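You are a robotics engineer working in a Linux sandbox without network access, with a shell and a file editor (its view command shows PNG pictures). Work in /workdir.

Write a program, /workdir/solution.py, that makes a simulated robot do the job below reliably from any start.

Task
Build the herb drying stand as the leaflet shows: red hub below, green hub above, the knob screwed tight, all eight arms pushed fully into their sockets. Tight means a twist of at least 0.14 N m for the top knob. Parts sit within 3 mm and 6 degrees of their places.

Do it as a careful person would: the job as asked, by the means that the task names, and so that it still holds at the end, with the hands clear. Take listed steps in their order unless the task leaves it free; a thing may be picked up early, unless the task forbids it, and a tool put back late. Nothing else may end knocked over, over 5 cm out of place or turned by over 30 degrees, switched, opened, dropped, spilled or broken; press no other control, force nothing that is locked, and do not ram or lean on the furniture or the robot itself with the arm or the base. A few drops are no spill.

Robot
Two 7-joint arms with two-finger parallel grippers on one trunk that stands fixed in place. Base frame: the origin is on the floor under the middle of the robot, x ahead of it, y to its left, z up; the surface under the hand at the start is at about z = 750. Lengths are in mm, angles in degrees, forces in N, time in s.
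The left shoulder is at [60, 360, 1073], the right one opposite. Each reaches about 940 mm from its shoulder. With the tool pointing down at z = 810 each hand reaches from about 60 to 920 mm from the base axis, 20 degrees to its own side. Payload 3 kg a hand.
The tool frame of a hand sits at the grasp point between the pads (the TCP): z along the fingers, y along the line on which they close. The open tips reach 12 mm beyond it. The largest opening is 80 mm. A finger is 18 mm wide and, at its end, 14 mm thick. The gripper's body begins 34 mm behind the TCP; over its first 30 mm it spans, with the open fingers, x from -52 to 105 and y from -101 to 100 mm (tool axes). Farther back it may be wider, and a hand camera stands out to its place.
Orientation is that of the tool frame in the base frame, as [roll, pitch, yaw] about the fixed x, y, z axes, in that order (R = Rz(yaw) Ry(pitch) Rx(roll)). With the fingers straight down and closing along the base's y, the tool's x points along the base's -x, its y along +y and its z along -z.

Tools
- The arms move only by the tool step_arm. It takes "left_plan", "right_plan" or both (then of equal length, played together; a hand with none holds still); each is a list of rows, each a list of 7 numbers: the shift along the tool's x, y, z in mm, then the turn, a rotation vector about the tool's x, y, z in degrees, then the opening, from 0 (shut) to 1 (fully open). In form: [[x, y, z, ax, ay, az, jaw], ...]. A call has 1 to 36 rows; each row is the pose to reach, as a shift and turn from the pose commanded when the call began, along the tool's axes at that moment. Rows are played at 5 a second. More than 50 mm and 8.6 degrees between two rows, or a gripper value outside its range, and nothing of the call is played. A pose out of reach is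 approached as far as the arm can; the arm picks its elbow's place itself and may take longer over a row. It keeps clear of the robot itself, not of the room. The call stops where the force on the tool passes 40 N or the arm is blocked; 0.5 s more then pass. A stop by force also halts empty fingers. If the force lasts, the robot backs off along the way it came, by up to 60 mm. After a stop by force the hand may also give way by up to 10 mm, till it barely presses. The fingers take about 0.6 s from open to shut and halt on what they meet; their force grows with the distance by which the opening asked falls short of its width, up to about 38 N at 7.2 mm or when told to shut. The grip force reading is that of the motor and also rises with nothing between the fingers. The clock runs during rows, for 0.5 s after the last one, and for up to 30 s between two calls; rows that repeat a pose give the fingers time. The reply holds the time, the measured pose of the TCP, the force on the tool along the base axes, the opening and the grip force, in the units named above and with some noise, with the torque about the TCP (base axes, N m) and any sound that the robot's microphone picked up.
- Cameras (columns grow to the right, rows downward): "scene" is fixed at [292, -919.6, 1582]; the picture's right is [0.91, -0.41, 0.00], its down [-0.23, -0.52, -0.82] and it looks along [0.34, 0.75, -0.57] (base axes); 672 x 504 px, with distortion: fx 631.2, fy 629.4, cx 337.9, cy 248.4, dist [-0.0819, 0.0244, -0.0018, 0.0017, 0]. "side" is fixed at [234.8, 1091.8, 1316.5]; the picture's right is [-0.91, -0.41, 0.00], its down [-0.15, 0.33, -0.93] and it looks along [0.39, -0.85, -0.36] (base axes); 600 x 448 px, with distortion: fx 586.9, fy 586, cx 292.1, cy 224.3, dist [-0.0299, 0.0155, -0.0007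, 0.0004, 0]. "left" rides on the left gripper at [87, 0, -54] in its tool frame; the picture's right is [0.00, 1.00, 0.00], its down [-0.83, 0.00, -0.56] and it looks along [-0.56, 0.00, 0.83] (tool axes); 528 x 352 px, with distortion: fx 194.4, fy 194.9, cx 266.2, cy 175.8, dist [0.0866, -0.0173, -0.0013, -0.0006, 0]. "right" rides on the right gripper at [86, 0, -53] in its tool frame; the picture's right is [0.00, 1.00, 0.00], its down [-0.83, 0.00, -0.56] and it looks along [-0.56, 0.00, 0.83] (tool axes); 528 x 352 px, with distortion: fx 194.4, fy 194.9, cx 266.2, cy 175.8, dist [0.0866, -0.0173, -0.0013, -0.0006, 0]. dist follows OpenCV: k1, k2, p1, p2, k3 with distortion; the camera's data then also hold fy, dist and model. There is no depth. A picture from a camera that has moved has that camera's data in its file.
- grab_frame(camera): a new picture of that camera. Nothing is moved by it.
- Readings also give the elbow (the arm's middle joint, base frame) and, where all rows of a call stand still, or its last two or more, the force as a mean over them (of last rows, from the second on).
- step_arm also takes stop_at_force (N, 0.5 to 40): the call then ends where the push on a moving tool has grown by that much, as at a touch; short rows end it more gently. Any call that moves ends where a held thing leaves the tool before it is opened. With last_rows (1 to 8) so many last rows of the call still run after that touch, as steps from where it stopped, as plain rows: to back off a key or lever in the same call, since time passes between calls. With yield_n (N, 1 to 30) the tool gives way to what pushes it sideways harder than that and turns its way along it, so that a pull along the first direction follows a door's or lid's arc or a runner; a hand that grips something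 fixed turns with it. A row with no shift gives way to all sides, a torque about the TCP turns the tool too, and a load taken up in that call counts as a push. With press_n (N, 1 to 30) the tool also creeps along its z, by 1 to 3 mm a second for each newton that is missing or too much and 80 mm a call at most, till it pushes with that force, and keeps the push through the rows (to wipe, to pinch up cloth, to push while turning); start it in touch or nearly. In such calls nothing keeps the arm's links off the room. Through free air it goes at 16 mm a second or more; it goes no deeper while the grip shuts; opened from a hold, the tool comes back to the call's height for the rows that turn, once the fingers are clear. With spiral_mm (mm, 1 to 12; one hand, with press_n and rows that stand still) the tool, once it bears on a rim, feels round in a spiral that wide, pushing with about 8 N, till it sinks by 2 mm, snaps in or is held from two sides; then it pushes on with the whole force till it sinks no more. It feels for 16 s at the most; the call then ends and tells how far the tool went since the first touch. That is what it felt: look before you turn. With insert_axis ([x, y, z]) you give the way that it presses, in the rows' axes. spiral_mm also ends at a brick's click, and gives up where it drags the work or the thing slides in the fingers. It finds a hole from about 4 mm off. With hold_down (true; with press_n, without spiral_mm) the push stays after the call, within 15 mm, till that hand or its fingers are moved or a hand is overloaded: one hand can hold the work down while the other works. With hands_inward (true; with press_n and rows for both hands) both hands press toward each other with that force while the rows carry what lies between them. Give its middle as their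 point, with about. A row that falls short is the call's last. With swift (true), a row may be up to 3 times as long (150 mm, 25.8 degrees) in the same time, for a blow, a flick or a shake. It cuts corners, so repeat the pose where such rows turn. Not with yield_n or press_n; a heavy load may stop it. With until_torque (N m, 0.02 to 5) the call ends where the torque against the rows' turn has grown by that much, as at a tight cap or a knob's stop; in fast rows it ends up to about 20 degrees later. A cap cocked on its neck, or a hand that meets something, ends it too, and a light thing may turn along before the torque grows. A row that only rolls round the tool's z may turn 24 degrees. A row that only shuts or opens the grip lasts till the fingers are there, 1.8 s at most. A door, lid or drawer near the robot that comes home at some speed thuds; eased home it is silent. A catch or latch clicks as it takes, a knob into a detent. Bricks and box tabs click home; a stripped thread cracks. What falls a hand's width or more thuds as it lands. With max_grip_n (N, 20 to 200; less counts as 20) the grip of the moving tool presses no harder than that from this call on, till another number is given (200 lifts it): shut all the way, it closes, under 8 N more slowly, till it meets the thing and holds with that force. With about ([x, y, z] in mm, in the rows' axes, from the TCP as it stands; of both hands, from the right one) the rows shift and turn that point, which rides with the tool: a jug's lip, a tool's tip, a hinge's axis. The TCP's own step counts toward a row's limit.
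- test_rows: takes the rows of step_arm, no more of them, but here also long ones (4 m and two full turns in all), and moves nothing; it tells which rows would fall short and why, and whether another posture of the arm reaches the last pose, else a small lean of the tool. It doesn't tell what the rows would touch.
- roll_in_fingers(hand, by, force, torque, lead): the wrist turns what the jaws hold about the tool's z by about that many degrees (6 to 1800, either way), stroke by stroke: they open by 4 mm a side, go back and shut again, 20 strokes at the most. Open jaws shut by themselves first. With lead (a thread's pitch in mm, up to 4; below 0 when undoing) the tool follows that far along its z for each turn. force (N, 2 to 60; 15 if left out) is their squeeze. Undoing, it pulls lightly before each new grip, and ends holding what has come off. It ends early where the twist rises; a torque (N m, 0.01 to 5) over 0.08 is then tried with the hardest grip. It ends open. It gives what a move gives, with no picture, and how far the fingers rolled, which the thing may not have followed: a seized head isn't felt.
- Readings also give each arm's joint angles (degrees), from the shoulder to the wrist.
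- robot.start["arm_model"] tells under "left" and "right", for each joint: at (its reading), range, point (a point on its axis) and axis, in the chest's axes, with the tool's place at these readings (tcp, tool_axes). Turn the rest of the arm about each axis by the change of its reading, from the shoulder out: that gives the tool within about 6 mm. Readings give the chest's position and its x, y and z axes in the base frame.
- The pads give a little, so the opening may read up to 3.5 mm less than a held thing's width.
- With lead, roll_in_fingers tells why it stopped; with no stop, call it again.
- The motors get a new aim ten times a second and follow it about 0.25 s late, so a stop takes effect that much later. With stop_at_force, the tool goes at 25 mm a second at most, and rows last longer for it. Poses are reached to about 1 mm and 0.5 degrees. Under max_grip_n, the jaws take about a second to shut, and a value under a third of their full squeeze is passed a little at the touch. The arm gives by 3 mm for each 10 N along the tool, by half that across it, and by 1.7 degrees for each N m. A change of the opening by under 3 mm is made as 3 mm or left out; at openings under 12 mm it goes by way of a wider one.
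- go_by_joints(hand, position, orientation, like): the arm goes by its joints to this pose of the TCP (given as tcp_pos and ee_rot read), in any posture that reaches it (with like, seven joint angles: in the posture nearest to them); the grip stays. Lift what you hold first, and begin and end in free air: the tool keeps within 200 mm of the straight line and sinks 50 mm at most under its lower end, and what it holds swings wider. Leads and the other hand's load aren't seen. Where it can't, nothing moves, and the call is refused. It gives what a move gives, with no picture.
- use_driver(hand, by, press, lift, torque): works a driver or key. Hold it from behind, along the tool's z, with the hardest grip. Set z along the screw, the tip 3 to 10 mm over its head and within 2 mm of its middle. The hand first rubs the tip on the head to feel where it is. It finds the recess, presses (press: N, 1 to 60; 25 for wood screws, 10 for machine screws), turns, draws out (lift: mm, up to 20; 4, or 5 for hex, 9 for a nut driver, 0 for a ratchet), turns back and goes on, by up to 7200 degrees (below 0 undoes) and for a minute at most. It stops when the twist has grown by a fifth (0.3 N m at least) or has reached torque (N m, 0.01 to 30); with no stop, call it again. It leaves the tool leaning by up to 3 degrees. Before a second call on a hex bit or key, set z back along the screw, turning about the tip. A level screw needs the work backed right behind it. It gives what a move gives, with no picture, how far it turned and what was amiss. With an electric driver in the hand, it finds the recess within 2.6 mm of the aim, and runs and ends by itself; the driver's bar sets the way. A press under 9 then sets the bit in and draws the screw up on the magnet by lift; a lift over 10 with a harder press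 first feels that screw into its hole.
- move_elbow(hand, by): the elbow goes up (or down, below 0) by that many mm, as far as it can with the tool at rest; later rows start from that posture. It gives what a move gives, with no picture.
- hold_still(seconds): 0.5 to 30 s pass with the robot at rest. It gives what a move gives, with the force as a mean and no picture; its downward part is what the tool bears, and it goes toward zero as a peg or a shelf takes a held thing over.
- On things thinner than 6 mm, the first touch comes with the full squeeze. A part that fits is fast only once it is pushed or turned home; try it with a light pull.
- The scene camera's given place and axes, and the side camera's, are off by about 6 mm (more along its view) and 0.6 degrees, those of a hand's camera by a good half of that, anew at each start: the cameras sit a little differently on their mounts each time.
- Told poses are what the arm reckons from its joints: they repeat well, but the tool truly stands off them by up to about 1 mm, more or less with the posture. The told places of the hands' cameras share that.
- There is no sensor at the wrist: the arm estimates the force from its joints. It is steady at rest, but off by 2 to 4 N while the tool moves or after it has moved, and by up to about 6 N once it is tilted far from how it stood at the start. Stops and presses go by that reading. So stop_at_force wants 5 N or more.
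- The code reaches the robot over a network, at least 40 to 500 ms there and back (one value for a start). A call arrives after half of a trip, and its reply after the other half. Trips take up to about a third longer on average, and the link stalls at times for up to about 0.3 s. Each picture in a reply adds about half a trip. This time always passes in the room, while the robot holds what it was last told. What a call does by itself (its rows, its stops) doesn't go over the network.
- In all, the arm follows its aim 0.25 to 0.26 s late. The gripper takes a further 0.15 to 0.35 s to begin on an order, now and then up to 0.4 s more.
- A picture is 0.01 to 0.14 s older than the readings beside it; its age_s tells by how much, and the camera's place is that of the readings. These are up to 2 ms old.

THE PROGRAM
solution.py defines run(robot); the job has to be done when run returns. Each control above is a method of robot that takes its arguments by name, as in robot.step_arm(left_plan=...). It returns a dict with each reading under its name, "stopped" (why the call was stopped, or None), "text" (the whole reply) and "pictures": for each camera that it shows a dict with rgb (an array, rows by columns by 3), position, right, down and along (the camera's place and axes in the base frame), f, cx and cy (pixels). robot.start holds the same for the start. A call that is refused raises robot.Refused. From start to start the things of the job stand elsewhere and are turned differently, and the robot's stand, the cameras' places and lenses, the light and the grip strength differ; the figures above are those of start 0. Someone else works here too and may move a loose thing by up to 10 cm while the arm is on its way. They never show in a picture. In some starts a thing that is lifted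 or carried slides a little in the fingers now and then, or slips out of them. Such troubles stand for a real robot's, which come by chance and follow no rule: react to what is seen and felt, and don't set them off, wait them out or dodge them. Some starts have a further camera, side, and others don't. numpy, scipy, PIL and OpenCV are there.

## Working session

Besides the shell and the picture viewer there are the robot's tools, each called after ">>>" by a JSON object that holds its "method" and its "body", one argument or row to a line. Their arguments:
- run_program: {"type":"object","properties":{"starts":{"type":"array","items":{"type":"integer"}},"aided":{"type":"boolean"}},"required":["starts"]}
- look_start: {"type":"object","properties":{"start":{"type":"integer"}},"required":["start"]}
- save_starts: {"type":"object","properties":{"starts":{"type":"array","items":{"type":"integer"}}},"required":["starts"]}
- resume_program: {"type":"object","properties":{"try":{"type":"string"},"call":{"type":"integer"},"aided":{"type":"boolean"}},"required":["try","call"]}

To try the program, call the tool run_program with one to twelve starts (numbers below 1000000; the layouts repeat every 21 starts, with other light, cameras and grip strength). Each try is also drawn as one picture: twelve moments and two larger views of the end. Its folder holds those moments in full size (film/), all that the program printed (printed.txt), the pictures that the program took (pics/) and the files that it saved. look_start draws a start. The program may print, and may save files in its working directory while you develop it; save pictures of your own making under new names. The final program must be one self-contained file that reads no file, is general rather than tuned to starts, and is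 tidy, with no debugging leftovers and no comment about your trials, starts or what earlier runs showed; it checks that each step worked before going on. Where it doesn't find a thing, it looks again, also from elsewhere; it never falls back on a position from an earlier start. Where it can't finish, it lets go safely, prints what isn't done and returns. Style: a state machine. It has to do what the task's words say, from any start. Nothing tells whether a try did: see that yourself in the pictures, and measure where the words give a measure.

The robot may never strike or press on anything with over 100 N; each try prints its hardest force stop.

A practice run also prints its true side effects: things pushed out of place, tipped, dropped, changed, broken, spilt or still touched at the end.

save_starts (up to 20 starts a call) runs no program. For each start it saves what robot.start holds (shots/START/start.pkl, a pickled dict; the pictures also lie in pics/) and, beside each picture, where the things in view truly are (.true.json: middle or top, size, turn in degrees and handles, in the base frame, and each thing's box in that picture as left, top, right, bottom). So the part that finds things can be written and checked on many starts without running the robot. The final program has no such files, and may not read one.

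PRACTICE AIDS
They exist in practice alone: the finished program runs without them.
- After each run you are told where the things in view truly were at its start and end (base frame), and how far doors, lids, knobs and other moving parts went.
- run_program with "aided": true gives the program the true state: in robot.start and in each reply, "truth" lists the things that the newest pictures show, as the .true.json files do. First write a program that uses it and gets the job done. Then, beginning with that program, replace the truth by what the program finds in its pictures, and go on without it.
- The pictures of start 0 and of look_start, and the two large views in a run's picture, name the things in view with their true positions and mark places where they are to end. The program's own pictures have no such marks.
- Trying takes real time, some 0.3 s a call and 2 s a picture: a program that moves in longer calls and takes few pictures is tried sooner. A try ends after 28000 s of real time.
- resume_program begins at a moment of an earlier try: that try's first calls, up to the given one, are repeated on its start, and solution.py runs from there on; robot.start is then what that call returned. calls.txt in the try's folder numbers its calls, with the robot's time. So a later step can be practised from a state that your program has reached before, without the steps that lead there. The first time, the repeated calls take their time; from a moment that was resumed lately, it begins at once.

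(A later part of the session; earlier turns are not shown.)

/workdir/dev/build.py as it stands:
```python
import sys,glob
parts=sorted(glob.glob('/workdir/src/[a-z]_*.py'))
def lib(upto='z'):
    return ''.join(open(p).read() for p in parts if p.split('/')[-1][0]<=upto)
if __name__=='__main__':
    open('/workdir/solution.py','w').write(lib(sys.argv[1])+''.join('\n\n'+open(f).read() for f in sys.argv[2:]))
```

```bash
cd /workdir; cat src/j_bench*; grep -n -i "knob\|PRINT" runs/041_start427/log.txt | tail -70
```

```text
# ----------------------------------------------------------------------------
# The bench: what is where, and getting about on it
# ----------------------------------------------------------------------------

KIT = {"foot": 1, "red": 1, "green": 1, "spacer": 1, "knob": 1, "post": 1, "arm": 8}
REST_PLACES = {"arm": (20, 110), "post": (10, 175)}
HEADROOM = 25.0
TOUCH_FORCE = 10.0
GOOD, FAIR, POOR = 0.8, 0.55, 0.43   # shares of a thing's edges that must be found


class Trouble(Exception):
    """A step did not go as it should."""


def vacant(body, others):
    """Whether a body's place is not already that of another."""
    taken = cKDTree(np.vstack([apply(b.T, CLOUDS[b.kind]) for b in others if b.kind != "rest"] + [FAR_AWAY]))
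    return np.mean(taken.query(apply(body.T, CLOUDS[body.kind]))[0] < 8) < 0.3


def from_above(slant, slack):
    """A wish to look down at about that many degrees from the vertical."""
    return lambda way, axes: ((angle(way, Z) - slant) / slack) ** 2


def unlike(views, target):
    """A wish to look down on a target from another side than the views did, and with the hand turned otherwise."""
    def wish(way, axes):
        cost = from_above(30, 25)(way, axes)
        for view in views:
            turned = np.degrees(Rotation.from_matrix(view.tools[view.side][:3, :3].T @ axes).magnitude())
            apart = angle(way, view.eye[:3, 3] - target)
            cost += 4 * np.exp(-(turned / 70) ** 2) + 4 * np.exp(-(apart / 30) ** 2)
        return cost
    return wish


class Bench:
    def __init__(self, robot):
        self.rig = Rig(robot)
        self.board = Board(shift(700, 0, TABLE_HEIGHT + Board.THICKNESS), (200, 450))   # the area to search at first
        self.things = []
        self.stand = {}       # the parts that are in their places, by the name of their joint
        self.unseated = {}    # and those that sit in their joints, but not home
        self.looks = 0

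    @property
    def held(self):
        return next((body for body in self.things if body.hand), None)

    @property
    def next_part(self):
        return next((name for name in JOINTS if name not in self.stand), None)

    @property
    def built(self):
        return [*self.stand.values(), *self.unseated.values()]

    def bodies(self, *skip):
        return [body for body in self.things if body not in skip]

    def loose(self, kind):
        return [body for body in self.bodies(*self.built) if body.kind == kind]

    def aloft(self, body):
        return body.hand is None and body.middle[2] > self.board.top + 45

    def nearer_hand(self, point):
        return min(SIDES, key=lambda side: np.linalg.norm(point - self.rig.links[side].shoulder))

    def space(self, side, *skip, visits=None, headroom=0.0):
        visits = [self.rig.tools[OTHER[side]]] if visits is None else visits
        return Space(self.rig, self.board, side, self.bodies(*skip), visits, headroom)

    # Moving through free air

    def way_to(self, side, joints):
        return self.space(side, headroom=HEADROOM).route(self.rig.joints[side], joints, self.rig.widths[side])

    def way_for(self, side, T):
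        """A free way to one of the postures that put the tool at T, or None."""
        postures = (self.rig.links[side].easiest(T, self.rig.joints[side], bond)[1] for bond in (0.12, 1.5, 0))
        return next(filter(None, (self.way_to(side, joints) for joints in postures if joints is not None)), None)

    def travel(self, side, T, others_first=True):
        """Takes a hand to T; if the other one bars the way, that is parked first."""
        way = self.way_for(side, T)
        if way is None and others_first:
            self.park(OTHER[side], False)
            way = self.way_for(side, T)
        if way is None:
            raise Trouble(f"no free way for the {side} hand")
        self.follow(side, way, T)

    def follow(self, side, way, T):
        """Goes through postures; the last one puts the tool at T."""
        tools = [*self.rig.links[side].forward(np.array(way))[2][:-1], T]
        for start, goal, tool in zip([self.rig.joints[side]] + way, way, tools):
            self.swing(side, start, goal, tool)

    def swing(self, side, start, goal, T):
        """Goes from posture to posture, in parts that keep the tool near a straight line and that the robot accepts."""
        rig, middle = self.rig, (start + goal) / 2
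        A, M, B = rig.links[side].forward(np.array([start, middle, goal]))[2]
        stopped = None
        whole = np.linalg.norm((M - (A + B) / 2)[:3, 3]) < 40
        if whole:
            try:
                stopped = rig.swing_to(side, T, goal)
            except rig.robot.Refused:
                whole = np.abs(goal - start).max() < 15
                stopped = whole and rig.go(side, T, 15, stop_at_force=2 * TOUCH_FORCE)
        if stopped:
            raise Trouble(f"the {side} arm did not get through: {stopped}")
        if not whole:
            self.swing(side, start, middle, M)
            self.swing(side, middle, goal, T)

    def park(self, side, others_first=True):
        T = shift(480, 420 * SIGN[side], self.board.top + 270) @ turn(Z, -60 * SIGN[side]) @ DOWN
        if np.linalg.norm(self.rig.tools[side][:3, 3] - T[:3, 3]) > 30:
            self.travel(side, T, others_first)

    def watch(self, side, points, wish, distance=(105, 170), skip=(), visits=()):
        """A view from where a hand's camera sees the points well, clear of the other hand's visits, or None."""
        self.looks += 1
        space = self.space(side, visits=[self.rig.tools[OTHER[side]], *visits], headroom=HEADROOM)
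        for T, joints in vantages(self.rig, space, side, points, self.bodies(*skip), wish, distance, self.looks):
            way = self.way_to(side, joints)
            if way:
                self.follow(side, way, T)
                if self.rig.openings[side] < FULL_OPENING - 5:
                    self.rig.grip(side, FULL_OPENING)
                return self.rig.look(side)
        return None

    def watch_alone(self, points, wish, side=None, **options):
        """A view of the points by the nearer empty hand, with the other one out of the way."""
        nearer = self.nearer_hand(points.mean(0))
        for side in [side] if side else [OTHER[self.held.hand]] if self.held else [nearer, OTHER[nearer]]:
            self.park(OTHER[side])
            if view := self.watch(side, points, wish, **options):
                return view
        raise Trouble("no place to look from")

    # Finding out where things are

    def overview(self):
        """Pictures from above of the board's three thirds."""
        x, y = self.board.half
        for middle in (0.64 * y, 0, -0.64 * y):
            patch = [(u, middle + v, 15) for u in np.linspace(-x, x + 40, 5) for v in np.linspace(-y, y, 5) * 0.36]
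            yield self.watch_alone(apply(self.board.T, patch), from_above(0, 18), distance=(250, 320))

    def take_stock(self, views, kinds):
        """Adds the things of these kinds that the views show and that are not yet known."""
        for kind in kinds:
            missing = KIT[kind] - sum(body.kind == kind for body in self.things)
            found = [option for view in views if missing
                     for option in recognise(view, self.board, kind, self.things, missing + 1)]
            for _, body in sorted(found, key=first, reverse=True):
                if missing and vacant(body, self.things):
                    self.things.append(body)
                    missing -= 1

    def mark_rests(self, body):
        """Notes the blocks under a long thing that lies higher than the board."""
        if body.kind in ON_RESTS and abs(body.middle[2] - self.board.top - ON_RESTS[body.kind]) < 2.5:
            for z in REST_PLACES[body.kind]:
                place = *apply(body.T, z * Z)[:2], self.board.top + ON_RESTS["arm"]
                rest = Body("rest", frame(place, body.T[:3, 2], Z))
                apart = {b: np.linalg.norm(b.middle - rest.middle) for b in self.loose("rest")}
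                self.things = self.bodies(*(b for b in apart if apart[b] < 12))
                if not 12 <= min(apart.values(), default=np.inf) < 42:   # else the thing has shifted on its rests
                    self.things.append(rest)

    def calibrate(self, side, foot, far_views):
        """Measures how a hand's camera really sits on its mount, from several sides of the foot."""
        rig, views, places = self.rig, [], []
        points = apply(foot.T, CLOUDS["foot"][::9])
        for _ in range(8):
            view = self.watch_alone(points, unlike(views, foot.middle), side, distance=(135, 190), skip=[foot])
            seen = Body("foot", foot.T)
            free = Free([seen], [8, 8, 5, 0.5, 0.5, 20])
            fit([view], [free], self.bodies(foot), spans=(16, 12, 8, 6))
            if measure([view], free, self.bodies(foot)) > FAIR:
                views.append(view)
                places.append(seen.T[:3, 3])
            if len(views) == 5:
                break
        else:
            raise Trouble(f"the {side} camera does not see the foot well")
        rows = np.vstack([np.hstack([np.eye(3), -view.eye[:3, :3]]) for view in views] + [np.eye(6)[3:] / 6])
        solution = np.linalg.lstsq(rows, np.r_[np.ravel(places), 0, 0, 0], rcond=None)[0]
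        rig.mounts[side] = rig.mounts[side] @ pose(solution[3:])
        foot.T = pose((*solution[:2], self.board.top), seen.T[:3, :3])
        far_views = [view for view in far_views if view.side == side]
        fit(views, [resting(foot, self.board, 3)], self.things, told_mount=rig.told_mounts[side])
        free = [resting(body, self.board, 4) for body in [foot] + self.bodies(foot) if body.kind != "rest"]
        fit(views + far_views, free, self.things, (6, 6, 4, 3, 2, 2), rig.told_mounts[side])
        if min(free[0].match([k]) for k in range(len(views))) < FAIR:
            rig.mounts[side] = rig.told_mounts[side]
            raise Trouble(f"the {side} camera's pictures of the foot disagree")

    def missing(self):
        return [kind for kind, count in KIT.items() if sum(body.kind == kind for body in self.things) < count]

    def search(self):
        """Looks over the board until every part is known. If one stays lost, it may have been taken for another."""
        overview, views = self.overview(), []
        while self.missing() and (view := next(overview, None)):
            views.append(view)
            self.take_stock([view], self.missing())
        if self.missing():
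            lying = [b for kind in KIT for b in self.loose(kind) if b.hand is None and not self.aloft(b)]
            self.things = self.bodies(*lying)
            self.take_stock(views, KIT)
            for body in lying:
                if body.kind in self.missing() and vacant(body, self.things):
                    self.things.append(body)

    def locate(self, kind, body=None):
        """A loose thing of a kind (body, if that is still to be found), measured from near, and the view of it."""
        for attempt in range(6):
            if not self.loose(kind):
                self.search()
                continue
            body = body or self.loose(kind)[0]
            believed, others = body.middle, self.bodies(body)
            near = (150, 200) if kind == "post" else (115, 170)
            view = self.watch_alone(apply(body.T, CLOUDS[kind][::7]), from_above(20, 25), distance=near, skip=[body])
            if measure([view], resting(body, self.board, 3), others) < GOOD or kind == "arm":
                seen = [b.T for _, b in recognise(view, self.board, kind, others) if vacant(b, others)]
                body.T = best_of(view, self.board, kind, [body.T] + seen[:1], others)[1].T
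            match, seen = best_of(view, self.board, kind, [body.T] + look_alikes(view, self.board, body), others)
            body.T = seen.T
            if match < FAIR:
                self.things.remove(body)
                body = None
                self.search()
            elif match > GOOD - 0.06 * attempt and np.linalg.norm(body.middle - believed) < 30:
                self.mark_rests(body)
                return body, view
        raise Trouble(f"the {kind} is not to be found")
226:[1887| 741.9|c312|v101]   measure knob [101] 0.74 [87] [ 1.12  4.42 -0.09 -0.04 -0.1   0.  ]
227:[1910| 741.9|c312|v101]   located knob [919.76 121.08 764.15] [-0.19  0.98  0.  ]
228:[1911| 741.9|c312|v101]   plan knob [919.76 121.08 764.15] NONE
229:[1912| 741.9|c312|v101]   plan knob [919.76 121.08 764.15] NONE
230:[1913| 741.9|c312|v101]   plan knob [919.76 121.08 764.15] NONE
231:[1913| 741.9|c312|v101] PRINT fetch: the knob lies where no hand can take it
232:[1913| 741.9|c312|v101] == recover knob
246:[2008| 771.5|c321|v104]   in joint knob 0.09 1.8
247:[2008| 771.5|c321|v104] == fetch knob
249:[2028| 784.5|c325|v105]   measure knob [105] 0.95 [121] [ 0.39  0.03  0.09  0.   -0.06  0.48]
250:[2031| 784.5|c325|v105]   located knob [919.64 121.51 764.1 ] [-0.2   0.98  0.  ]
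251:[2031| 784.5|c325|v105]   plan knob [919.64 121.51 764.1 ] NONE
252:[2032| 784.5|c325|v105]   plan knob [919.64 121.51 764.1 ] NONE
253:[2033| 784.5|c325|v105]   plan knob [919.64 121.51 764.1 ] NONE
254:[2033| 784.5|c325|v105] PRINT fetch: the knob lies where no hand can take it
255:[2033| 784.5|c325|v105] == recover knob
269:[2109| 808.3|c335|v108]   in joint knob 0.11 -0.5
270:[2109| 808.3|c335|v108] == fetch knob
272:[2131| 820.1|c339|v109]   measure knob [109] 0.92 [105] [-0.11  0.14  0.13  0.   -0.13  0.48]
273:[2136| 820.1|c339|v109]   located knob [919.5  121.38 764.13] [-0.21  0.98  0.  ]
274:[2137| 820.1|c339|v109]   plan knob [919.5  121.38 764.13] NONE
275:[2138| 820.1|c339|v109]   plan knob [919.5  121.38 764.13] NONE
276:[2139| 820.1|c339|v109]   plan knob [919.5  121.38 764.13] NONE
277:[2139| 820.1|c339|v109] PRINT fetch: the knob lies where no hand can take it
278:[2139| 820.1|c339|v109] == recover knob
292:[2216| 843.3|c347|v112]   in joint knob 0.19 2.0
293:[2216| 843.3|c347|v112] == fetch knob
295:[2229| 853.5|c351|v113]   measure knob [113] 0.98 [128] [ 0.36 -0.42  0.13  0.   -0.05 -0.46]
296:[2233| 853.5|c351|v113]   located knob [919.86 121.9  764.14] [-0.2   0.98  0.  ]
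297:[2234| 853.5|c351|v113]   plan knob [919.86 121.9  764.14] NONE
298:[2235| 853.5|c351|v113]   plan knob [919.86 121.9  764.14] NONE
299:[2236| 853.5|c351|v113]   plan knob [919.86 121.9  764.14] NONE
300:[2236| 853.5|c351|v113] PRINT fetch: the knob lies where no hand can take it
301:[2236| 853.5|c351|v113] == recover knob
315:[2313| 881.4|c364|v116]   in joint knob 0.26 -2.1
316:[2313| 881.4|c364|v116] == fetch knob
318:[2332| 894.0|c368|v117]   measure knob [117] 0.91 [107] [-0.86  0.63  0.11  0.   -0.16  0.55]
319:[2337| 894.0|c368|v117]   located knob [919.36 120.83 764.12] [-0.21  0.98  0.  ]
320:[2338| 894.0|c368|v117]   plan knob [919.36 120.83 764.12] NONE
321:[2339| 894.0|c368|v117]   plan knob [919.36 120.83 764.12] NONE
322:[2341| 894.0|c368|v117]   plan knob [919.36 120.83 764.12] NONE
323:[2341| 894.0|c368|v117] PRINT fetch: the knob lies where no hand can take it
324:[2341| 894.0|c368|v117] == recover knob
338:[2417| 918.3|c379|v120]   in joint knob 0.13 2.0
339:[2417| 918.3|c379|v120] == fetch knob
341:[2427| 925.0|c382|v121]   measure knob [121] 0.97 [127] [ 0.87 -0.72  0.12  0.   -0.05 -0.  ]
342:[2430| 925.0|c382|v121]   located knob [919.91 121.94 764.13] [-0.21  0.98  0.  ]
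343:[2431| 925.0|c382|v121]   plan knob [919.91 121.94 764.13] NONE
344:[2431| 925.0|c382|v121]   plan knob [919.91 121.94 764.13] NONE
345:[2431| 925.0|c382|v121]   plan knob [919.91 121.94 764.13] NONE
346:[2431| 925.0|c382|v121] PRINT fetch: the knob lies where no hand can take it
347:[2431| 925.0|c382|v121] == recover knob
361:[2487| 944.2|c391|v124]   in joint knob 0.11 0.7
362:[2487| 944.2|c391|v124] == fetch knob
364:[2507| 955.4|c394|v125]   measure knob [125] 0.90 [123] [-0.83  0.49  0.09  0.   -0.12 -0.7 ]
365:[2511| 955.4|c394|v125]   located knob [919.59 120.94 764.08] [-0.2   0.98  0.  ]
366:[2512| 955.4|c394|v125]   plan knob [919.59 120.94 764.08] NONE
367:[2513| 955.4|c394|v125]   plan knob [919.59 120.94 764.08] NONE
368:[2514| 955.4|c394|v125]   plan knob [919.59 120.94 764.08] NONE
369:[2514| 955.4|c394|v125] PRINT fetch: the knob lies where no hand can take it
370:[2514| 955.4|c394|v125] == recover knob
384:[2582| 979.5|c404|v128]   in joint knob 0.23 -1.0
385:[2582| 979.5|c404|v128] == fetch knob
387:[2598| 988.0|c407|v129]   measure knob [129] 0.93 [124] [ 0.49 -0.22  0.08  0.   -0.05  0.14]
388:[2598| 988.0|c407|v129]   located knob [919.84 124.55 766.87] [ 0. -0.  1.]
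389:[2601| 988.0|c407|v129]   plan knob [919.84 124.55 766.87] left c11.0 w27.9 lean42 z24 tilt42/42 gc0.2
390:[2613| 994.6|c411|v130]   measure knob [129, 130] 0.87 [88 62] [-0.72 -0.85 -3.33  0.39  0.08  0.  ]
391:[2617| 999.7|c414|v130] PRINT fetch: the fingers shut to 36 mm on the knob
392:[2617| 999.7|c414|v130] == give_up knob
393:[2628|1010.1|c419|v130] PRINT Not done: knob, red arm 1, red arm 2, red arm 3, red arm 4, green arm 1, green arm 2, green arm 3, green arm 4, tightening the knob
```

```bash
cd /workdir; cat src/h_find*
```

```text
# ----------------------------------------------------------------------------
# Finding things: the board by its mat, the parts by their colour and outline
# ----------------------------------------------------------------------------

TABLE_HEIGHT = 750.0
MAT_TINT = np.array([0.94, 1.0, 1.015])
CELL = 2.0
LYING = turn(Y, -90)   # the axis level, x up
FINE_CLOUDS = {kind: shape.cloud(1.5) for kind, shape in SHAPES.items()}
ON_RESTS = {"post": 23.0, "arm": 14.0}   # how high the rests hold the long things' axes
RISE = {"foot": 6.0, "post": 20.0, "arm": 12.0}   # the height over the board at which a kind is looked for


class TopView:
    """A view laid out on a level plane around the pose T, as if seen from above."""

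    def __init__(self, view, T, half, known=()):
        self.eye, self.T = view.eye[:3, 3], T
        u, v = np.meshgrid(*[np.arange(-h, h, CELL) for h in half], indexing="ij")
        self.points = apply(T, np.stack([u, v, 0 * u], -1))
        points = self.points.reshape(-1, 3)
        seen = apply(inverse(view.eye), points)
        pixels = view.project(seen)
        shown = (seen[:, 2] > 0.4 * np.linalg.norm(seen, axis=1)) & view.within(pixels, 2)
        beyond = points[shown] + 40 * unit(points[shown] - self.eye)
        shown[shown] = ~behind(self.eye, beyond, view.hands + list(known), view.tools, 2.0)
        self.shown = shown.reshape(u.shape)
        self.rgb = view.sample(pixels.reshape(*u.shape, 2))

    def share(self, colour, unseen=0.0):
        return np.where(self.shown, likeness(self.rgb, colour), unseen).astype(np.float32)

    def response(self, share, kind, T):
        """How well the colour shares fit the outline that a thing at T would show, with its middle over each cell."""
        back = inverse(self.T)
        eye, points = apply(back, self.eye), apply(back @ T, FINE_CLOUDS[kind])
        flat = eye + (points - eye) * eye[2] / (eye[2] - points[:, 2:])
        cells = np.round((flat - apply(back @ T, MIDDLE[kind] * Z))[:, :2] / CELL).astype(int)
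        reach = np.abs(cells).max(0) + 5
        inner = np.zeros(2 * reach + 1, np.uint8)
        inner[tuple((cells + reach).T)] = 1
        outer = cv2.dilate(inner, np.ones((7, 7))) - inner
        inner = cv2.erode(inner, np.ones((2, 2)))
        return cv2.filter2D(share, -1, inner / inner.sum() - outer / outer.sum(), borderType=cv2.BORDER_CONSTANT)

    def best_place(self, share, kind, T, near):
        """The best response within the cells near, and T shifted to that place."""
        response = np.where(near, self.response(share, kind, T), -1)
        place = self.points[np.unravel_index(response.argmax(), near.shape)]
        return float(response.max()), shift(*(place - apply(T, MIDDLE[kind] * Z))[:2]) @ T


def colour_gains(views, board):
    """The factors for red, green and blue that would give the mat in the views its usual tint."""
    tops = [TopView(view, board.T, board.half) for view in views]
    rgb = np.vstack([top.rgb[top.share("dull") > 0.5] for top in tops])
    if len(rgb) * CELL ** 2 < 1e4:
        return 1.0
    gains = MAT_TINT / np.median(rgb / rgb[:, 1:2], axis=0)
    return gains / gains.mean()


def find_board(views):
    """The board whose mat the views show, or None."""
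    tops = [TopView(view, shift(750, 0, TABLE_HEIGHT + Board.THICKNESS), (400, 850)) for view in views]
    mat = sum(top.share("mat") for top in tops) / np.maximum(sum(top.shown * 1 for top in tops), 1) > 0.45
    mat = cv2.morphologyEx(mat.astype(np.uint8), cv2.MORPH_OPEN, np.ones((9, 9)))
    count, labels, stats, _ = cv2.connectedComponentsWithStats(mat)
    if count < 2 or stats[1:, cv2.CC_STAT_AREA].max() * CELL ** 2 < 5e4:
        return None
    points = tops[0].points[labels == 1 + stats[1:, cv2.CC_STAT_AREA].argmax()]
    turns = [turn(Z, yaw) for yaw in np.arange(-30, 30, 0.5)]
    boxes = [(T, np.percentile(apply(T.T, points[::7]), (0.5, 99.5), axis=0)) for T in turns]
    T, (low, high) = min(boxes, key=lambda box: np.prod(np.diff(box[1], axis=0)[0, :2]))
    return Board(T @ pose((low + high) / 2), (high - low)[:2] / 2 * 1.01 + Board.RIM)


@lru_cache(maxsize=None)
def ways_to_lie(kind):
    """For each way in which a thing may rest on level ground: its poses at all headings, the middle over the origin."""
    def lying(tilt, height, period, step):
        T = shift(z=height) @ tilt @ shift(z=-MIDDLE[kind])
        return [turn(Z, yaw) @ T for yaw in np.arange(0, period, step)]

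    if kind in HUBS:
        return [lying(HERE, 13, 90, 7.5), lying(DOWN, 13, 90, 7.5)]
    if kind == "spacer":
        return [[HERE], lying(LYING, 15, 180, 15)]
    if kind == "knob":
        return [[HERE], lying(LYING, 14, 360, 20)]
    if kind == "post":
        return [lying(LYING, height, 360, 4) for height in (ON_RESTS[kind], 15)]
    if kind == "arm":
        return [lying(LYING, height, 180, 5) for height in (ON_RESTS[kind], 6)]
    return [[HERE]]


def spot(view, board, kind, known, count):
    """Places in a view that look like a kind of thing: for each a score and the poses that it may have there."""
    cover = [body for body in known if body.kind != "foot"]   # a thing may lie on the foot
    top = TopView(view, board.T @ shift(x=20, z=RISE.get(kind, 14.0)), board.half + (55, 35), cover)
    share = top.share(SHAPES[kind].colour, 0.2)
    if SHAPES[kind].colour == "wood":
        ground = top.eye + (top.points - top.eye) * (top.eye[2] - board.top) / (top.eye[2] - top.T[2, 3])
        share *= board.inside(ground) > Board.RIM + 2
    ways = ways_to_lie(kind)
    under = pose((*top.eye[:2], board.top), board.T[:3, :3])
    long = kind in ON_RESTS
    rough = np.array([top.response(share, kind, under @ T) for T in ways[0]])
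    peaks, found = rough.max(0), []
    for _ in range(count):
        cell = np.unravel_index(peaks.argmax(), peaks.shape)
        if peaks[cell] < 0.15:
            break
        place = top.points[cell]
        near = np.linalg.norm(top.points - place, axis=-1) < 20
        ground = pose((*place[:2], board.height(place)), board.T[:3, :3])
        likely = np.argsort(-rough[:, near].max(1))[:6]
        groups = [ground @ np.array(ways[0])[likely]] if long else [ground @ np.array(way) for way in ways]
        if kind in HUBS and abs(board.inside(place) + 8) < 25:
            groups += [[over_edge(board, T, tilt) for T in groups[0]] for tilt in (10, 20)]
        options = [max((top.best_place(share, kind, T, near) for T in group), key=first) for group in groups]
        score, T = max(options, key=first)
        if score > 0.25:
            found.append((score, [option for rating, option in options if rating > score - 0.15]))
        covered = cKDTree(apply(T, CLOUDS[kind])[:, :2]).query(top.points[..., :2], distance_upper_bound=18)[0] < 18
        peaks[near | covered] = 0
    return found


def over_edge(board, T, tilt):
    """A hub's pose, tilted as it would be with one side on the board's nearest edge and the other on the table."""
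    middle = apply(T, MIDDLE["red"] * Z)
    local = apply(inverse(board.T), middle)[:2]
    k = np.argmin(board.half - np.abs(local))
    outward = board.T[:3, k] * np.sign(local[k])
    return pose((*middle[:2], board.top + 3.5 + 0.28 * tilt)) @ turn(np.cross(Z, outward), tilt) @ pose(-middle) @ T


def recognise(view, board, kind, known, count=2):
    """The things of a kind that a view shows apart from the known ones, as (rating, body), the best first."""
    found = []
    for score, poses in spot(view, board, kind, known, count):
        rolls = (0, 30, 60) if kind == "post" else (0,)
        match, body = best_of(view, board, kind, [T @ turn(Z, roll) for T in poses for roll in rolls], known)
        if kind not in ON_RESTS and body.T[2, 2] < 0.7:
            match, body = best_of(view, board, kind, [body.T] + look_alikes(view, board, body), known)
        if match > 0.5:
            found.append((score + match, body))
    return sorted(found, key=first, reverse=True)


def best_of(view, board, kind, poses, known):
    """The match and the body that fit a view best from one of the poses.

    Lying tipped over takes a better match, and lying askew a much better one."""
    bodies = [Body(kind, T) for T in poses]
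    tries = 14 if kind == "knob" else 4
    matches = np.array([measure([view], resting(body, board, 5), known, tries) for body in bodies])
    tipped = np.array([kind not in ON_RESTS and body.T[2, 2] < 0.7 for body in bodies])
    tilted = np.array([kind not in HUBS and not is_level(body) for body in bodies])
    best = np.argmax(matches - 0.06 * tipped - 0.1 * tilted - 0.015 * (np.arange(len(poses)) > 0))
    if kind not in ("foot", "knob") and 0.15 < matches[best] < 0.75:
        ways_up = [HERE, turned_over(kind)] if kind in HUBS else [HERE]
        match, body = max((askew(view, Body(kind, bodies[best].T @ way), known) for way in ways_up), key=first)
        if match > max(0.8, matches[best] + 0.15):
            return match, body
    return matches[best], bodies[best]


def is_level(body):
    return any(abs(angle(body.T[:3, 2], Z) - angle(way[0][:3, 2], Z)) < 4 for way in ways_to_lie(body.kind))


def turned_over(kind):
    return shift(z=2 * MIDDLE[kind]) @ turn(X, 180)


def askew(view, body, known):
    """The match and the body of a thing that lies about where it is believed to, but with one side up on something."""
    sight = view.eye[:3, 3] - body.middle
    tilt = 6 if body.kind in ON_RESTS else 13
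    free = Free([body], (5, 5, 6, tilt, tilt, 6), pose(body.middle))
    hints = [np.r_[4 * k * sight / sight[2], k * tilt * turn(Z, bearing)[:3, 0]]
             for k, bearing in product((1, 2), range(0, 360, 45))]
    measure([view], free, known, 1, 0.93, hints)
    return measure([view], free, known, 6, 0.93), body


def look_alikes(view, board, body):
    """Other poses along the line of sight that look much the same: level on or off the rests, or standing upright."""
    eye, middle = view.eye[:3, 3], body.middle
    if body.kind in ON_RESTS:
        level = frame(middle, body.T[:3, 2] * (X + Y), body.T[:3, 0])
        heights = [way[0][2, 3] for way in ways_to_lie(body.kind)]
        ways = [(z, level) for z in heights if abs(board.height(middle) + z - middle[2]) > 3 or not is_level(body)]
    else:
        ways = [(MIDDLE[body.kind], turn(Z, heading(body.T[:3, 1])))] if angle(body.T[:3, 2], Z) > 4 else []
    places = [eye + (middle - eye) * (board.height(middle) + z - eye[2]) / (middle[2] - eye[2]) for z, _ in ways]
    return [pose(place, T[:3, :3]) @ shift(z=-MIDDLE[body.kind]) for place, (_, T) in zip(places, ways)]


def resting(body, board, doubt):
    """A body at rest, free to be measured: it may be off by doubt mm along the ground.

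    If it is near to lying flat, it is taken to do so."""
    axis, middle = body.T[:3, 2], body.middle
    rise, tilt = 2.5, 4.0
    for way in ways_to_lie(body.kind):
        height = board.height(middle) + apply(way[0], MIDDLE[body.kind] * Z)[2]
        if abs(angle(axis, Z) - angle(way[0][:3, 2], Z)) < 4 and abs(middle[2] - height) < 3.5:
            level = axis * (Z if abs(axis[2]) > 0.7 else X + Y)
            body.T = frame((*middle[:2], height), level, body.T[:3, 0]) @ shift(z=-MIDDLE[body.kind])
            rise, tilt = 0.5, 0.5
    roll, yaw = 12 if body.kind == "post" else tilt, 2 if body.kind in ON_RESTS else 5
    return Free([body], [doubt, doubt, rise, roll, tilt, yaw], frame(body.middle, Z, body.T[:3, 2] + 1e-3 * X))
```

```bash
cd /workdir; sed -n 195,232p runs/041_start427/log.txt | cut -c1-260; ls runs/041_start427 runs/041_start427/pics | head -40; cat dev/show.py; cat dev/off.py
```

```text
[1572| 635.6|c277|v91]   vantage right n6 far289 rise85 head-160 lean29 4.1s
[1596| 640.3|c280|v92] stock [('foot', 752, 51, 770), ('red', 753, 51, 905), ('green', 753, 50, 962), ('spacer', 752, 50, 934), ('post', 753, 51, 865), ('arm', 631, 295, 773), ('arm', 678, 295, 773), ('arm', 770, -195, 773), ('arm', 677, -195, 773), ('arm', 77
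[1605| 640.3|c280|v92]   vantage right n6 far125 rise69 head-82 lean7 9.4s
[1612| 649.4|c282|v93]   measure knob [93] 0.20 [85] [-3.31  0.1  -0.02 -0.02 -0.03 -0.  ]
[1634| 657.2|c283|v93]   vantage left n6 far261 rise84 head70 lean32 1.0s
[1651| 660.5|c285|v94] stock [('foot', 752, 51, 770), ('red', 753, 51, 905), ('green', 753, 50, 962), ('spacer', 752, 50, 934), ('post', 753, 51, 865), ('arm', 631, 295, 773), ('arm', 678, 295, 773), ('arm', 770, -195, 773), ('arm', 677, -195, 773), ('arm', 77
[1659| 660.5|c285|v94]   vantage left n6 far317 rise81 head171 lean33 8.6s
[1681| 668.5|c287|v95] stock [('foot', 752, 51, 770), ('red', 753, 51, 905), ('green', 753, 50, 962), ('spacer', 752, 50, 934), ('post', 753, 51, 865), ('arm', 631, 295, 773), ('arm', 678, 295, 773), ('arm', 770, -195, 773), ('arm', 677, -195, 773), ('arm', 77
[1691| 668.5|c287|v95]   vantage left n6 far168 rise56 head85 lean17 10.4s
[1698| 679.0|c290|v96]   measure knob [96] 0.76 [108] [ 1.86  0.01 -0.01  0.   -0.14 -0.  ]
[1739| 679.0|c290|v96]   located knob [918.79 116.68 767.09] [-0. -0.  1.]
[1741| 679.0|c290|v96]   plan knob [918.79 116.68 767.09] left c9.0 w27.9 lean42 z24 tilt42/42 gc0.2
[1757| 693.3|c294|v97]   measure knob [96, 97] 0.79 [106  62] [-0.72  1.35  2.06  0.89 -0.45 -0.  ]
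[1761| 698.2|c297|v97] PRINT fetch: the fingers shut to 36 mm on the knob
[1761| 698.2|c297|v97] == recover knob
[1780| 701.8|c299|v97]   vantage left n6 far222 rise57 head67 lean23 16.9s
[1804| 713.4|c303|v98]   measure foot [98] 0.87 [697] [-0.38 -0.29 -0.08 -0.17 -0.34 -3.43]
[1806| 713.4|c303|v98]   measure post [98] 0.90 [529] [-0.34  0.7  -0.19  0.3   0.12 -0.24]
[1806| 713.4|c303|v98]   measure foot [98] 0.93 [163] [ 0.31  0.04  0.03 -0.03  0.25 -0.01]
[1818| 713.4|c303|v98]   vantage left n6 far226 rise57 head-113 lean32 12.1s
[1826| 719.1|c305|v99]   measure foot [98, 99] 0.90 [692 656] [-0.23 -0.33  0.3  -0.14  0.03 -0.09]
[1829| 719.1|c305|v99]   measure post [98, 99] 0.89 [528 530] [-0.1   0.5  -0.03  0.2  -0.   -0.02]
[1830| 719.1|c305|v99]   measure foot [98, 99] 0.96 [162 125] [ 0.14 -0.02  0.04  0.08 -0.2  -0.02]
[1838| 719.1|c305|v99]   vantage left n6 far225 rise55 head154 lean2 8.6s
[1847| 729.2|c308|v100]   measure foot [98, 99, 100] 0.90 [692 660 697] [-0.17 -0.08  0.29 -0.01  0.1   0.05]
[1851| 729.2|c308|v100]   measure post [98, 99, 100] 0.87 [529 531 533] [-0.    0.04 -0.09  0.01 -0.06 -0.01]
[1852| 729.2|c308|v100]   measure foot [98, 99, 100] 0.96 [162 127 164] [ 0.04 -0.07  0.03  0.01 -0.42 -0.03]
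[1853| 729.2|c308|v100]   in joint green 0.85 0.8
[1866| 729.2|c308|v100]   in joint knob 0.23 1.7
[1866| 729.2|c308|v100] == fetch knob
[1879| 729.2|c308|v100]   vantage left n6 far164 rise75 head129 lean33 13.9s
[1887| 741.9|c312|v101]   measure knob [101] 0.74 [87] [ 1.12  4.42 -0.09 -0.04 -0.1   0.  ]
[1910| 741.9|c312|v101]   located knob [919.76 121.08 764.15] [-0.19  0.98  0.  ]
[1911| 741.9|c312|v101]   plan knob [919.76 121.08 764.15] NONE
[1912| 741.9|c312|v101]   plan knob [919.76 121.08 764.15] NONE
[1913| 741.9|c312|v101]   plan knob [919.76 121.08 764.15] NONE
[1913| 741.9|c312|v101] PRINT fetch: the knob lies where no hand can take it
[1913| 741.9|c312|v101] == recover knob
runs/041_start427:
calls.txt
film
film.png
log.txt
pics
printed.txt
solution.py
spy.pkl

runs/041_start427/pics:
000_left.json
000_left.png
000_right.json
000_right.png
000_scene.json
000_scene.png
000_side.json
000_side.png
004_left.json
004_left.png
007_left.json
007_left.png
013_right.json
013_right.png
016_right.json
016_right.png
019_right.json
019_right.png
022_right.json
022_right.png
025_right.json
025_right.png
027_right.json
027_right.png
034_left.json
034_left.png
037_left.json
037_left.png
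040_left.json
import sys,pickle
sys.path.insert(0,'/workdir/dev')
from build import lib
exec(lib('z')); from mont import mont
np.set_printoptions(precision=2,suppress=True,linewidth=200)
def load(run):
    d=pickle.load(open(f'/workdir/runs/{run}/spy.pkl','rb')); return d
def V(d,i):
    png,side,tools,widths,lens,dist,things=d['views'][i]
    v=View(dict(rgb=cv2.imdecode(png,1),f=lens[0,0],fy=lens[1,1],cx=lens[0,2],cy=lens[1,2],dist=dist),side,tools,widths,d['mounts'],d.setdefault('gains',{s:np.ones(3,np.float32) for s in SIDES}))
    return v,[Body(k,T.copy(),h) for k,T,h,n in things]
def draw(view,bodies,sc=2,marks=True):
    im=cv2.resize(view.rgb.astype(np.uint8),None,fx=sc,fy=sc,interpolation=cv2.INTER_CUBIC)
    for b in bodies if marks else ():
        if b.kind=='rest': continue
        e=Edges(view,view.eye,b,bodies)
        for p,o,h in zip(e.pixels,e.outline,e.hole): cv2.circle(im,tuple(np.round((p+.5)*sc-.5).astype(int)),1,(255,255,0) if o else (255,0,255) if h else (0,255,255),-1)
    return im
if __name__=='__main__':
    d=load(sys.argv[1]); ids=[int(a) for a in sys.argv[2:]]
    cols=1 if len(ids)==1 else 2 if len(ids)<=6 else 3
    mont([draw(*V(d,i)) for i in ids],'/tmp/a.png',cols,{1:1,2:.75,3:.55}[cols],labels=ids)
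from show import *
class FakeRobot:
    class Refused(Exception): pass
    def __init__(s,i): s.start=pickle.load(open(f'/workdir/shots/{i%21}/start.pkl','rb'))
def restore(run,k=-1,view=None):
    """Job as at the k-th state of a run; tools from a view."""
    d=load(run); i=int(run.split('start')[1].split('_')[0]); job=Job(FakeRobot(i))
    c,name,j=d['states'][k]; j=pickle.loads(j)
    job.__dict__.update(j['plain']); job.board=Board(*j['board']); job.rig.mounts.update(j['mounts']); job.rig.told_mounts=j['told']; job.rig.openings=j['openings']; job.grasp=j['grasp'] and Grasp(*j['grasp'])
    for kind,T,hand,n in j['things']:
        b=Body(kind,T,hand); job.things.append(b)
        if n: job.stand[n]=b
    if 'tools' in j: job.rig.tools,job.rig.joints,job.rig.widths=j['tools'],j['joints'],j['widths']
    elif view is not None:
        job.rig.tools=dict(d['views'][view][2]); job.rig.widths=dict(d['views'][view][3])
        for s in SIDES: job.rig.joints[s]=job.rig.links[s].easiest(job.rig.tools[s])[1]
    return job,d
```

```bash
cd /workdir; OMP_NUM_THREADS=1 python3 dev/show.py 041_start427 96 97 101 105 18 22; sed -n 150,196p runs/041_start427/log.txt | cut -c1-200 | grep -i "stock\|==\|knob\|PRINT"; grep "stock" runs/041_start427/log.txt | grep -o "('knob[^)]*)"
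```

```text
[1339| 480.5|c217|v71] == put_in green
[1383| 511.2|c241|v83] PRINT green: in place
[1383| 511.2|c241|v83] == fetch knob
[1393| 524.6|c247|v84] stock [('foot', 752, 51, 770), ('red', 753, 51, 905), ('green', 753, 50, 962), ('spacer', 752, 50, 934), ('post', 753, 51, 865), ('arm', 632, 294, 773), ('arm', 630, -196, 773),
[1405| 531.1|c250|v85] stock [('foot', 752, 51, 770), ('red', 753, 51, 905), ('green', 753, 50, 962), ('spacer', 752, 50, 934), ('post', 753, 51, 865), ('arm', 632, 294, 773), ('arm', 630, -196, 773),
[1422| 548.2|c256|v86] stock [('foot', 752, 51, 770), ('red', 753, 51, 905), ('green', 753, 50, 962), ('spacer', 752, 50, 934), ('post', 753, 51, 865), ('arm', 632, 294, 773), ('arm', 630, -196, 773),
[1450| 548.2|c256|v86] stock [('foot', 752, 51, 770), ('red', 753, 51, 905), ('green', 753, 50, 962), ('spacer', 752, 50, 934), ('post', 753, 51, 865), ('arm', 631, 295, 773), ('arm', 678, 295, 773), 
[1472| 585.2|c261|v87] stock [('foot', 752, 51, 770), ('red', 753, 51, 905), ('green', 753, 50, 962), ('spacer', 752, 50, 934), ('post', 753, 51, 865), ('arm', 631, 295, 773), ('arm', 678, 295, 773), 
[1491| 595.9|c264|v88] stock [('foot', 752, 51, 770), ('red', 753, 51, 905), ('green', 753, 50, 962), ('spacer', 752, 50, 934), ('post', 753, 51, 865), ('arm', 631, 295, 773), ('arm', 678, 295, 773), 
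[1500| 607.4|c267|v89]   measure knob [89] 0.40 [85] [-3.61 -1.6   0.06  0.   -0.06  0.  ]
[1521| 614.0|c270|v90] stock [('foot', 752, 51, 770), ('red', 753, 51, 905), ('green', 753, 50, 962), ('spacer', 752, 50, 934), ('post', 753, 51, 865), ('arm', 631, 295, 773), ('arm', 678, 295, 773), 
[1563| 624.6|c274|v91] stock [('foot', 752, 51, 770), ('red', 753, 51, 905), ('green', 753, 50, 962), ('spacer', 752, 50, 934), ('post', 753, 51, 865), ('arm', 631, 295, 773), ('arm', 678, 295, 773), 
[1596| 640.3|c280|v92] stock [('foot', 752, 51, 770), ('red', 753, 51, 905), ('green', 753, 50, 962), ('spacer', 752, 50, 934), ('post', 753, 51, 865), ('arm', 631, 295, 773), ('arm', 678, 295, 773), 
('knob', 908, 83, 767)
('knob', 538, 106, 767)
('knob', 540, -244, 767)
('knob', 916, 118, 767)
```

View /tmp/a.png

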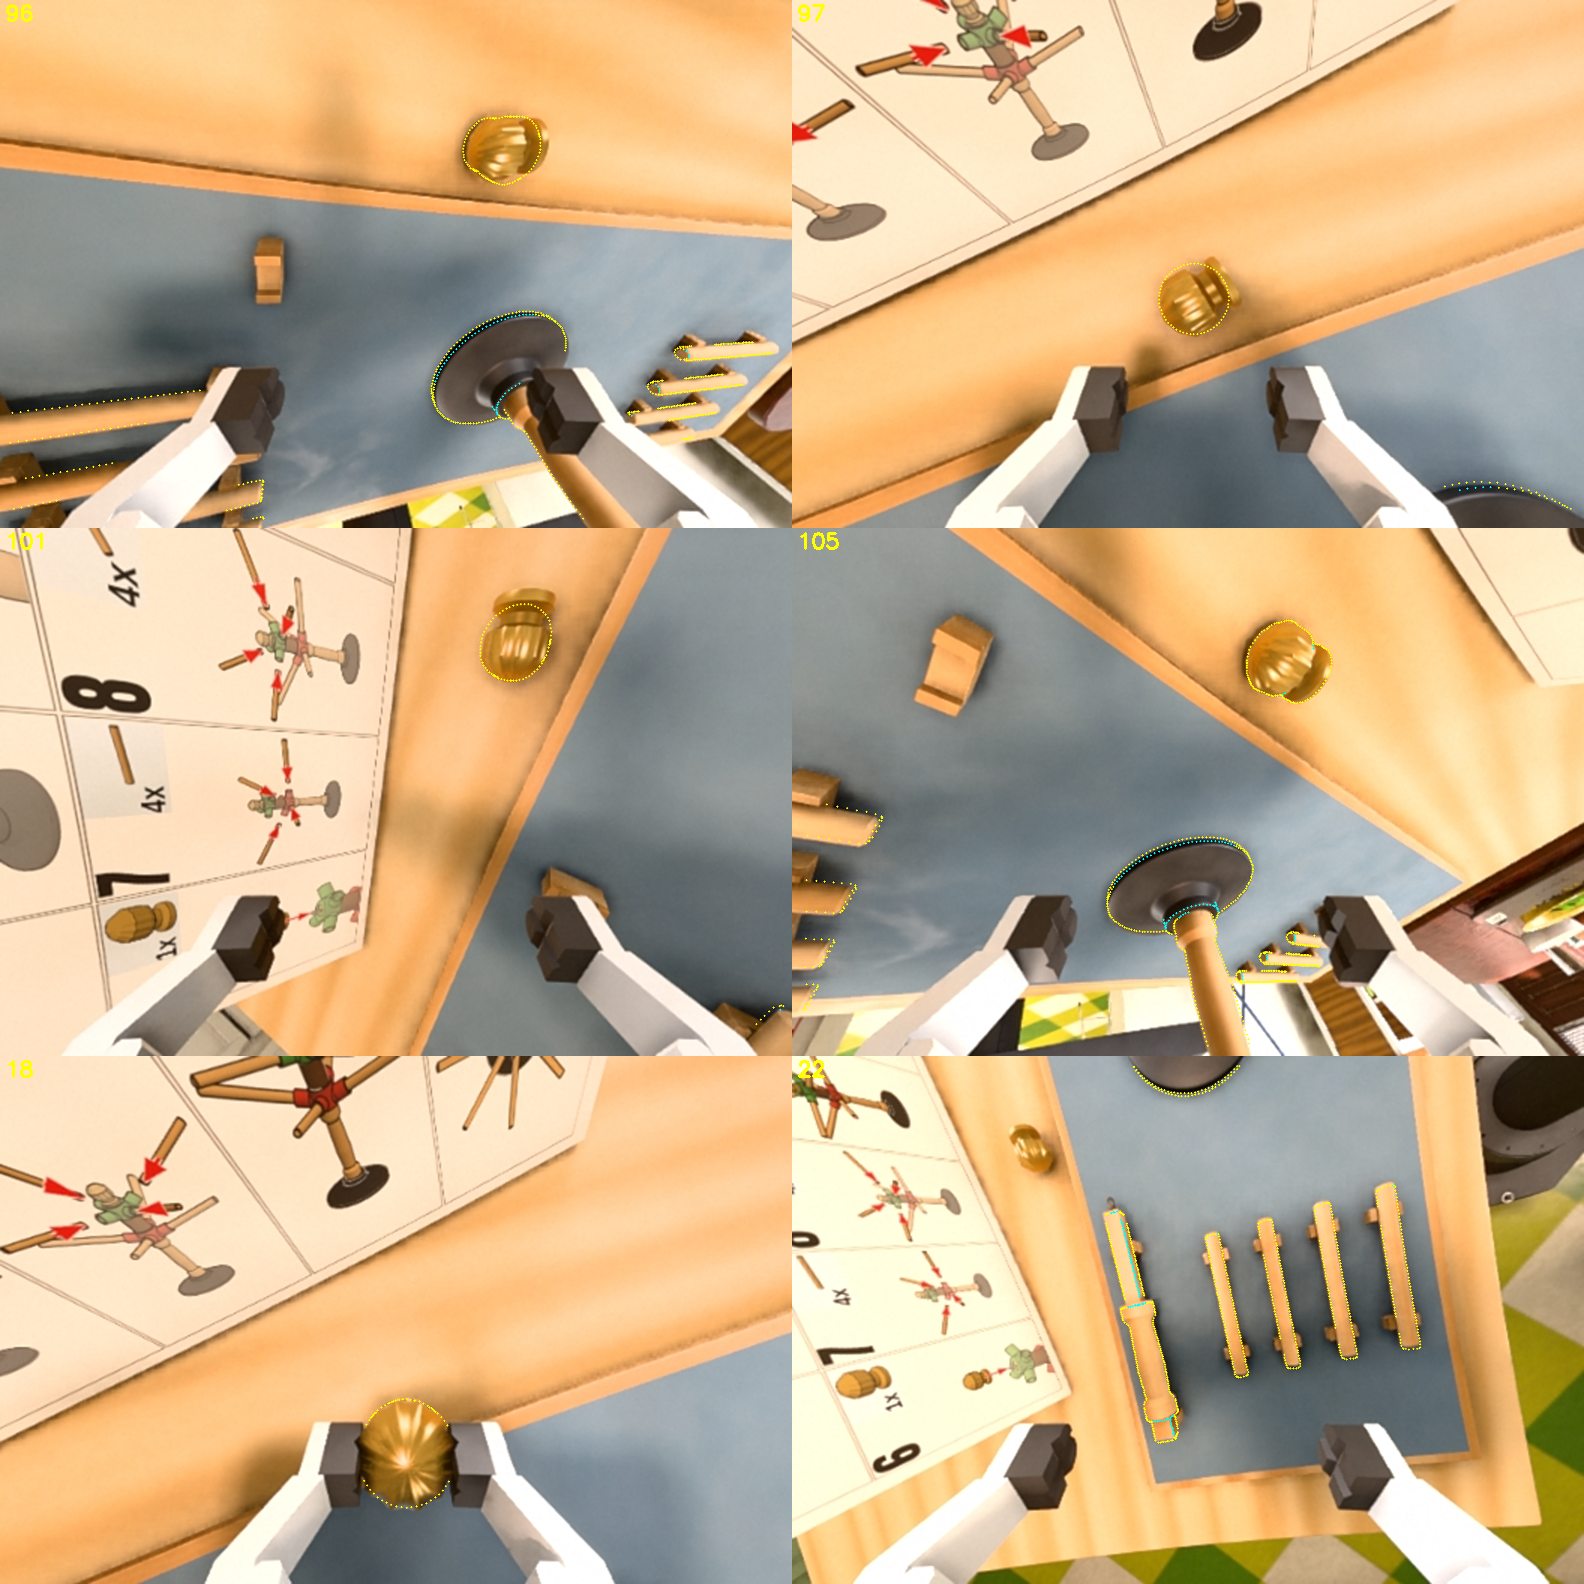

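```bash
cd /workdir; cat runs/041_start435/printed.txt | cut -c1-200; grep -n "fingers shut\|does not go in" runs/041_start435/log.txt; grep -n "plan green\|located green\|took" runs/041_start435/log.txt | head -20
```

```text
mode None
gather: the fingers shut to 34 mm on the green
post: in place
red: in place
put_in: the spacer does not go in
spacer: in place
fetch: the green had to be moved first
green: in place
knob: in place
knob: tight
red arm 1: in place
red arm 2: in place
red arm 3: in place
red arm 4: in place
green arm 1: in place
green arm 2: in place
green arm 3: in place
green arm 4: in place
The stand is built.
40:[ 674| 192.1|c61|v17] PRINT gather: the fingers shut to 34 mm on the green
152:[1116| 474.1|c206|v74] PRINT put_in: the spacer does not go in
30:[ 635| 162.5|c47|v14]   took 41.6 26.0
34:[ 643| 168.8|c51|v15]   plan green [ 912.63 -422.77  762.53] NONE
37:[ 657| 177.9|c54|v16]   located green [ 911.29 -418.1   765.46] [0.12 0.06 0.99]
38:[ 666| 177.9|c54|v16]   plan green [ 911.29 -418.1   765.46] right c4.6 w42.8 lean30 z19 tilt24/30 gc0.3
54:[ 716| 215.3|c71|v20]   plan green [ 911.36 -418.07  766.1 ] right c3.7 w42.8 lean30 z16 tilt24/30 gc0.0
61:[ 744| 248.6|c83|v22]   took 21.4 26.0
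92:[ 865| 321.5|c124|v39]   took 42.6 25.5
118:[1004| 400.7|c165|v53]   took 29.2 25.8
191:[1251| 563.0|c251|v90]   located green [ 910.75 -418.79  765.02] [0.12 0.06 0.99]
192:[1251| 563.0|c251|v90]   plan green [ 910.75 -418.79  765.02] NONE
193:[1259| 563.0|c251|v90]   plan green [ 910.75 -418.79  765.02] right c6.8 w17.6 lean25 z20 tilt17/25 gc0.3
195:[1266| 576.4|c257|v91]   took 17.8 26.2
216:[1318| 626.4|c278|v96]   located green [ 634.08 -479.27  772.23] [0.01 0.   1.  ]
217:[1319| 626.4|c278|v96]   plan green [ 634.08 -479.27  772.23] right c0.4 w42.8 lean0 z17 tilt0/0 gc0.0
219:[1326| 638.5|c285|v97]   took 42.6 26.0
248:[1410| 715.3|c326|v112]   took 27.7 26.0
297:[1770|1011.6|c382|v131]   took 10.9 25.8
327:[1958|1085.8|c418|v146]   took 10.7 26.3
357:[2176|1179.2|c460|v161]   took 10.9 26.2
388:[2449|1279.8|c500|v176]   took 11.1 25.8
```

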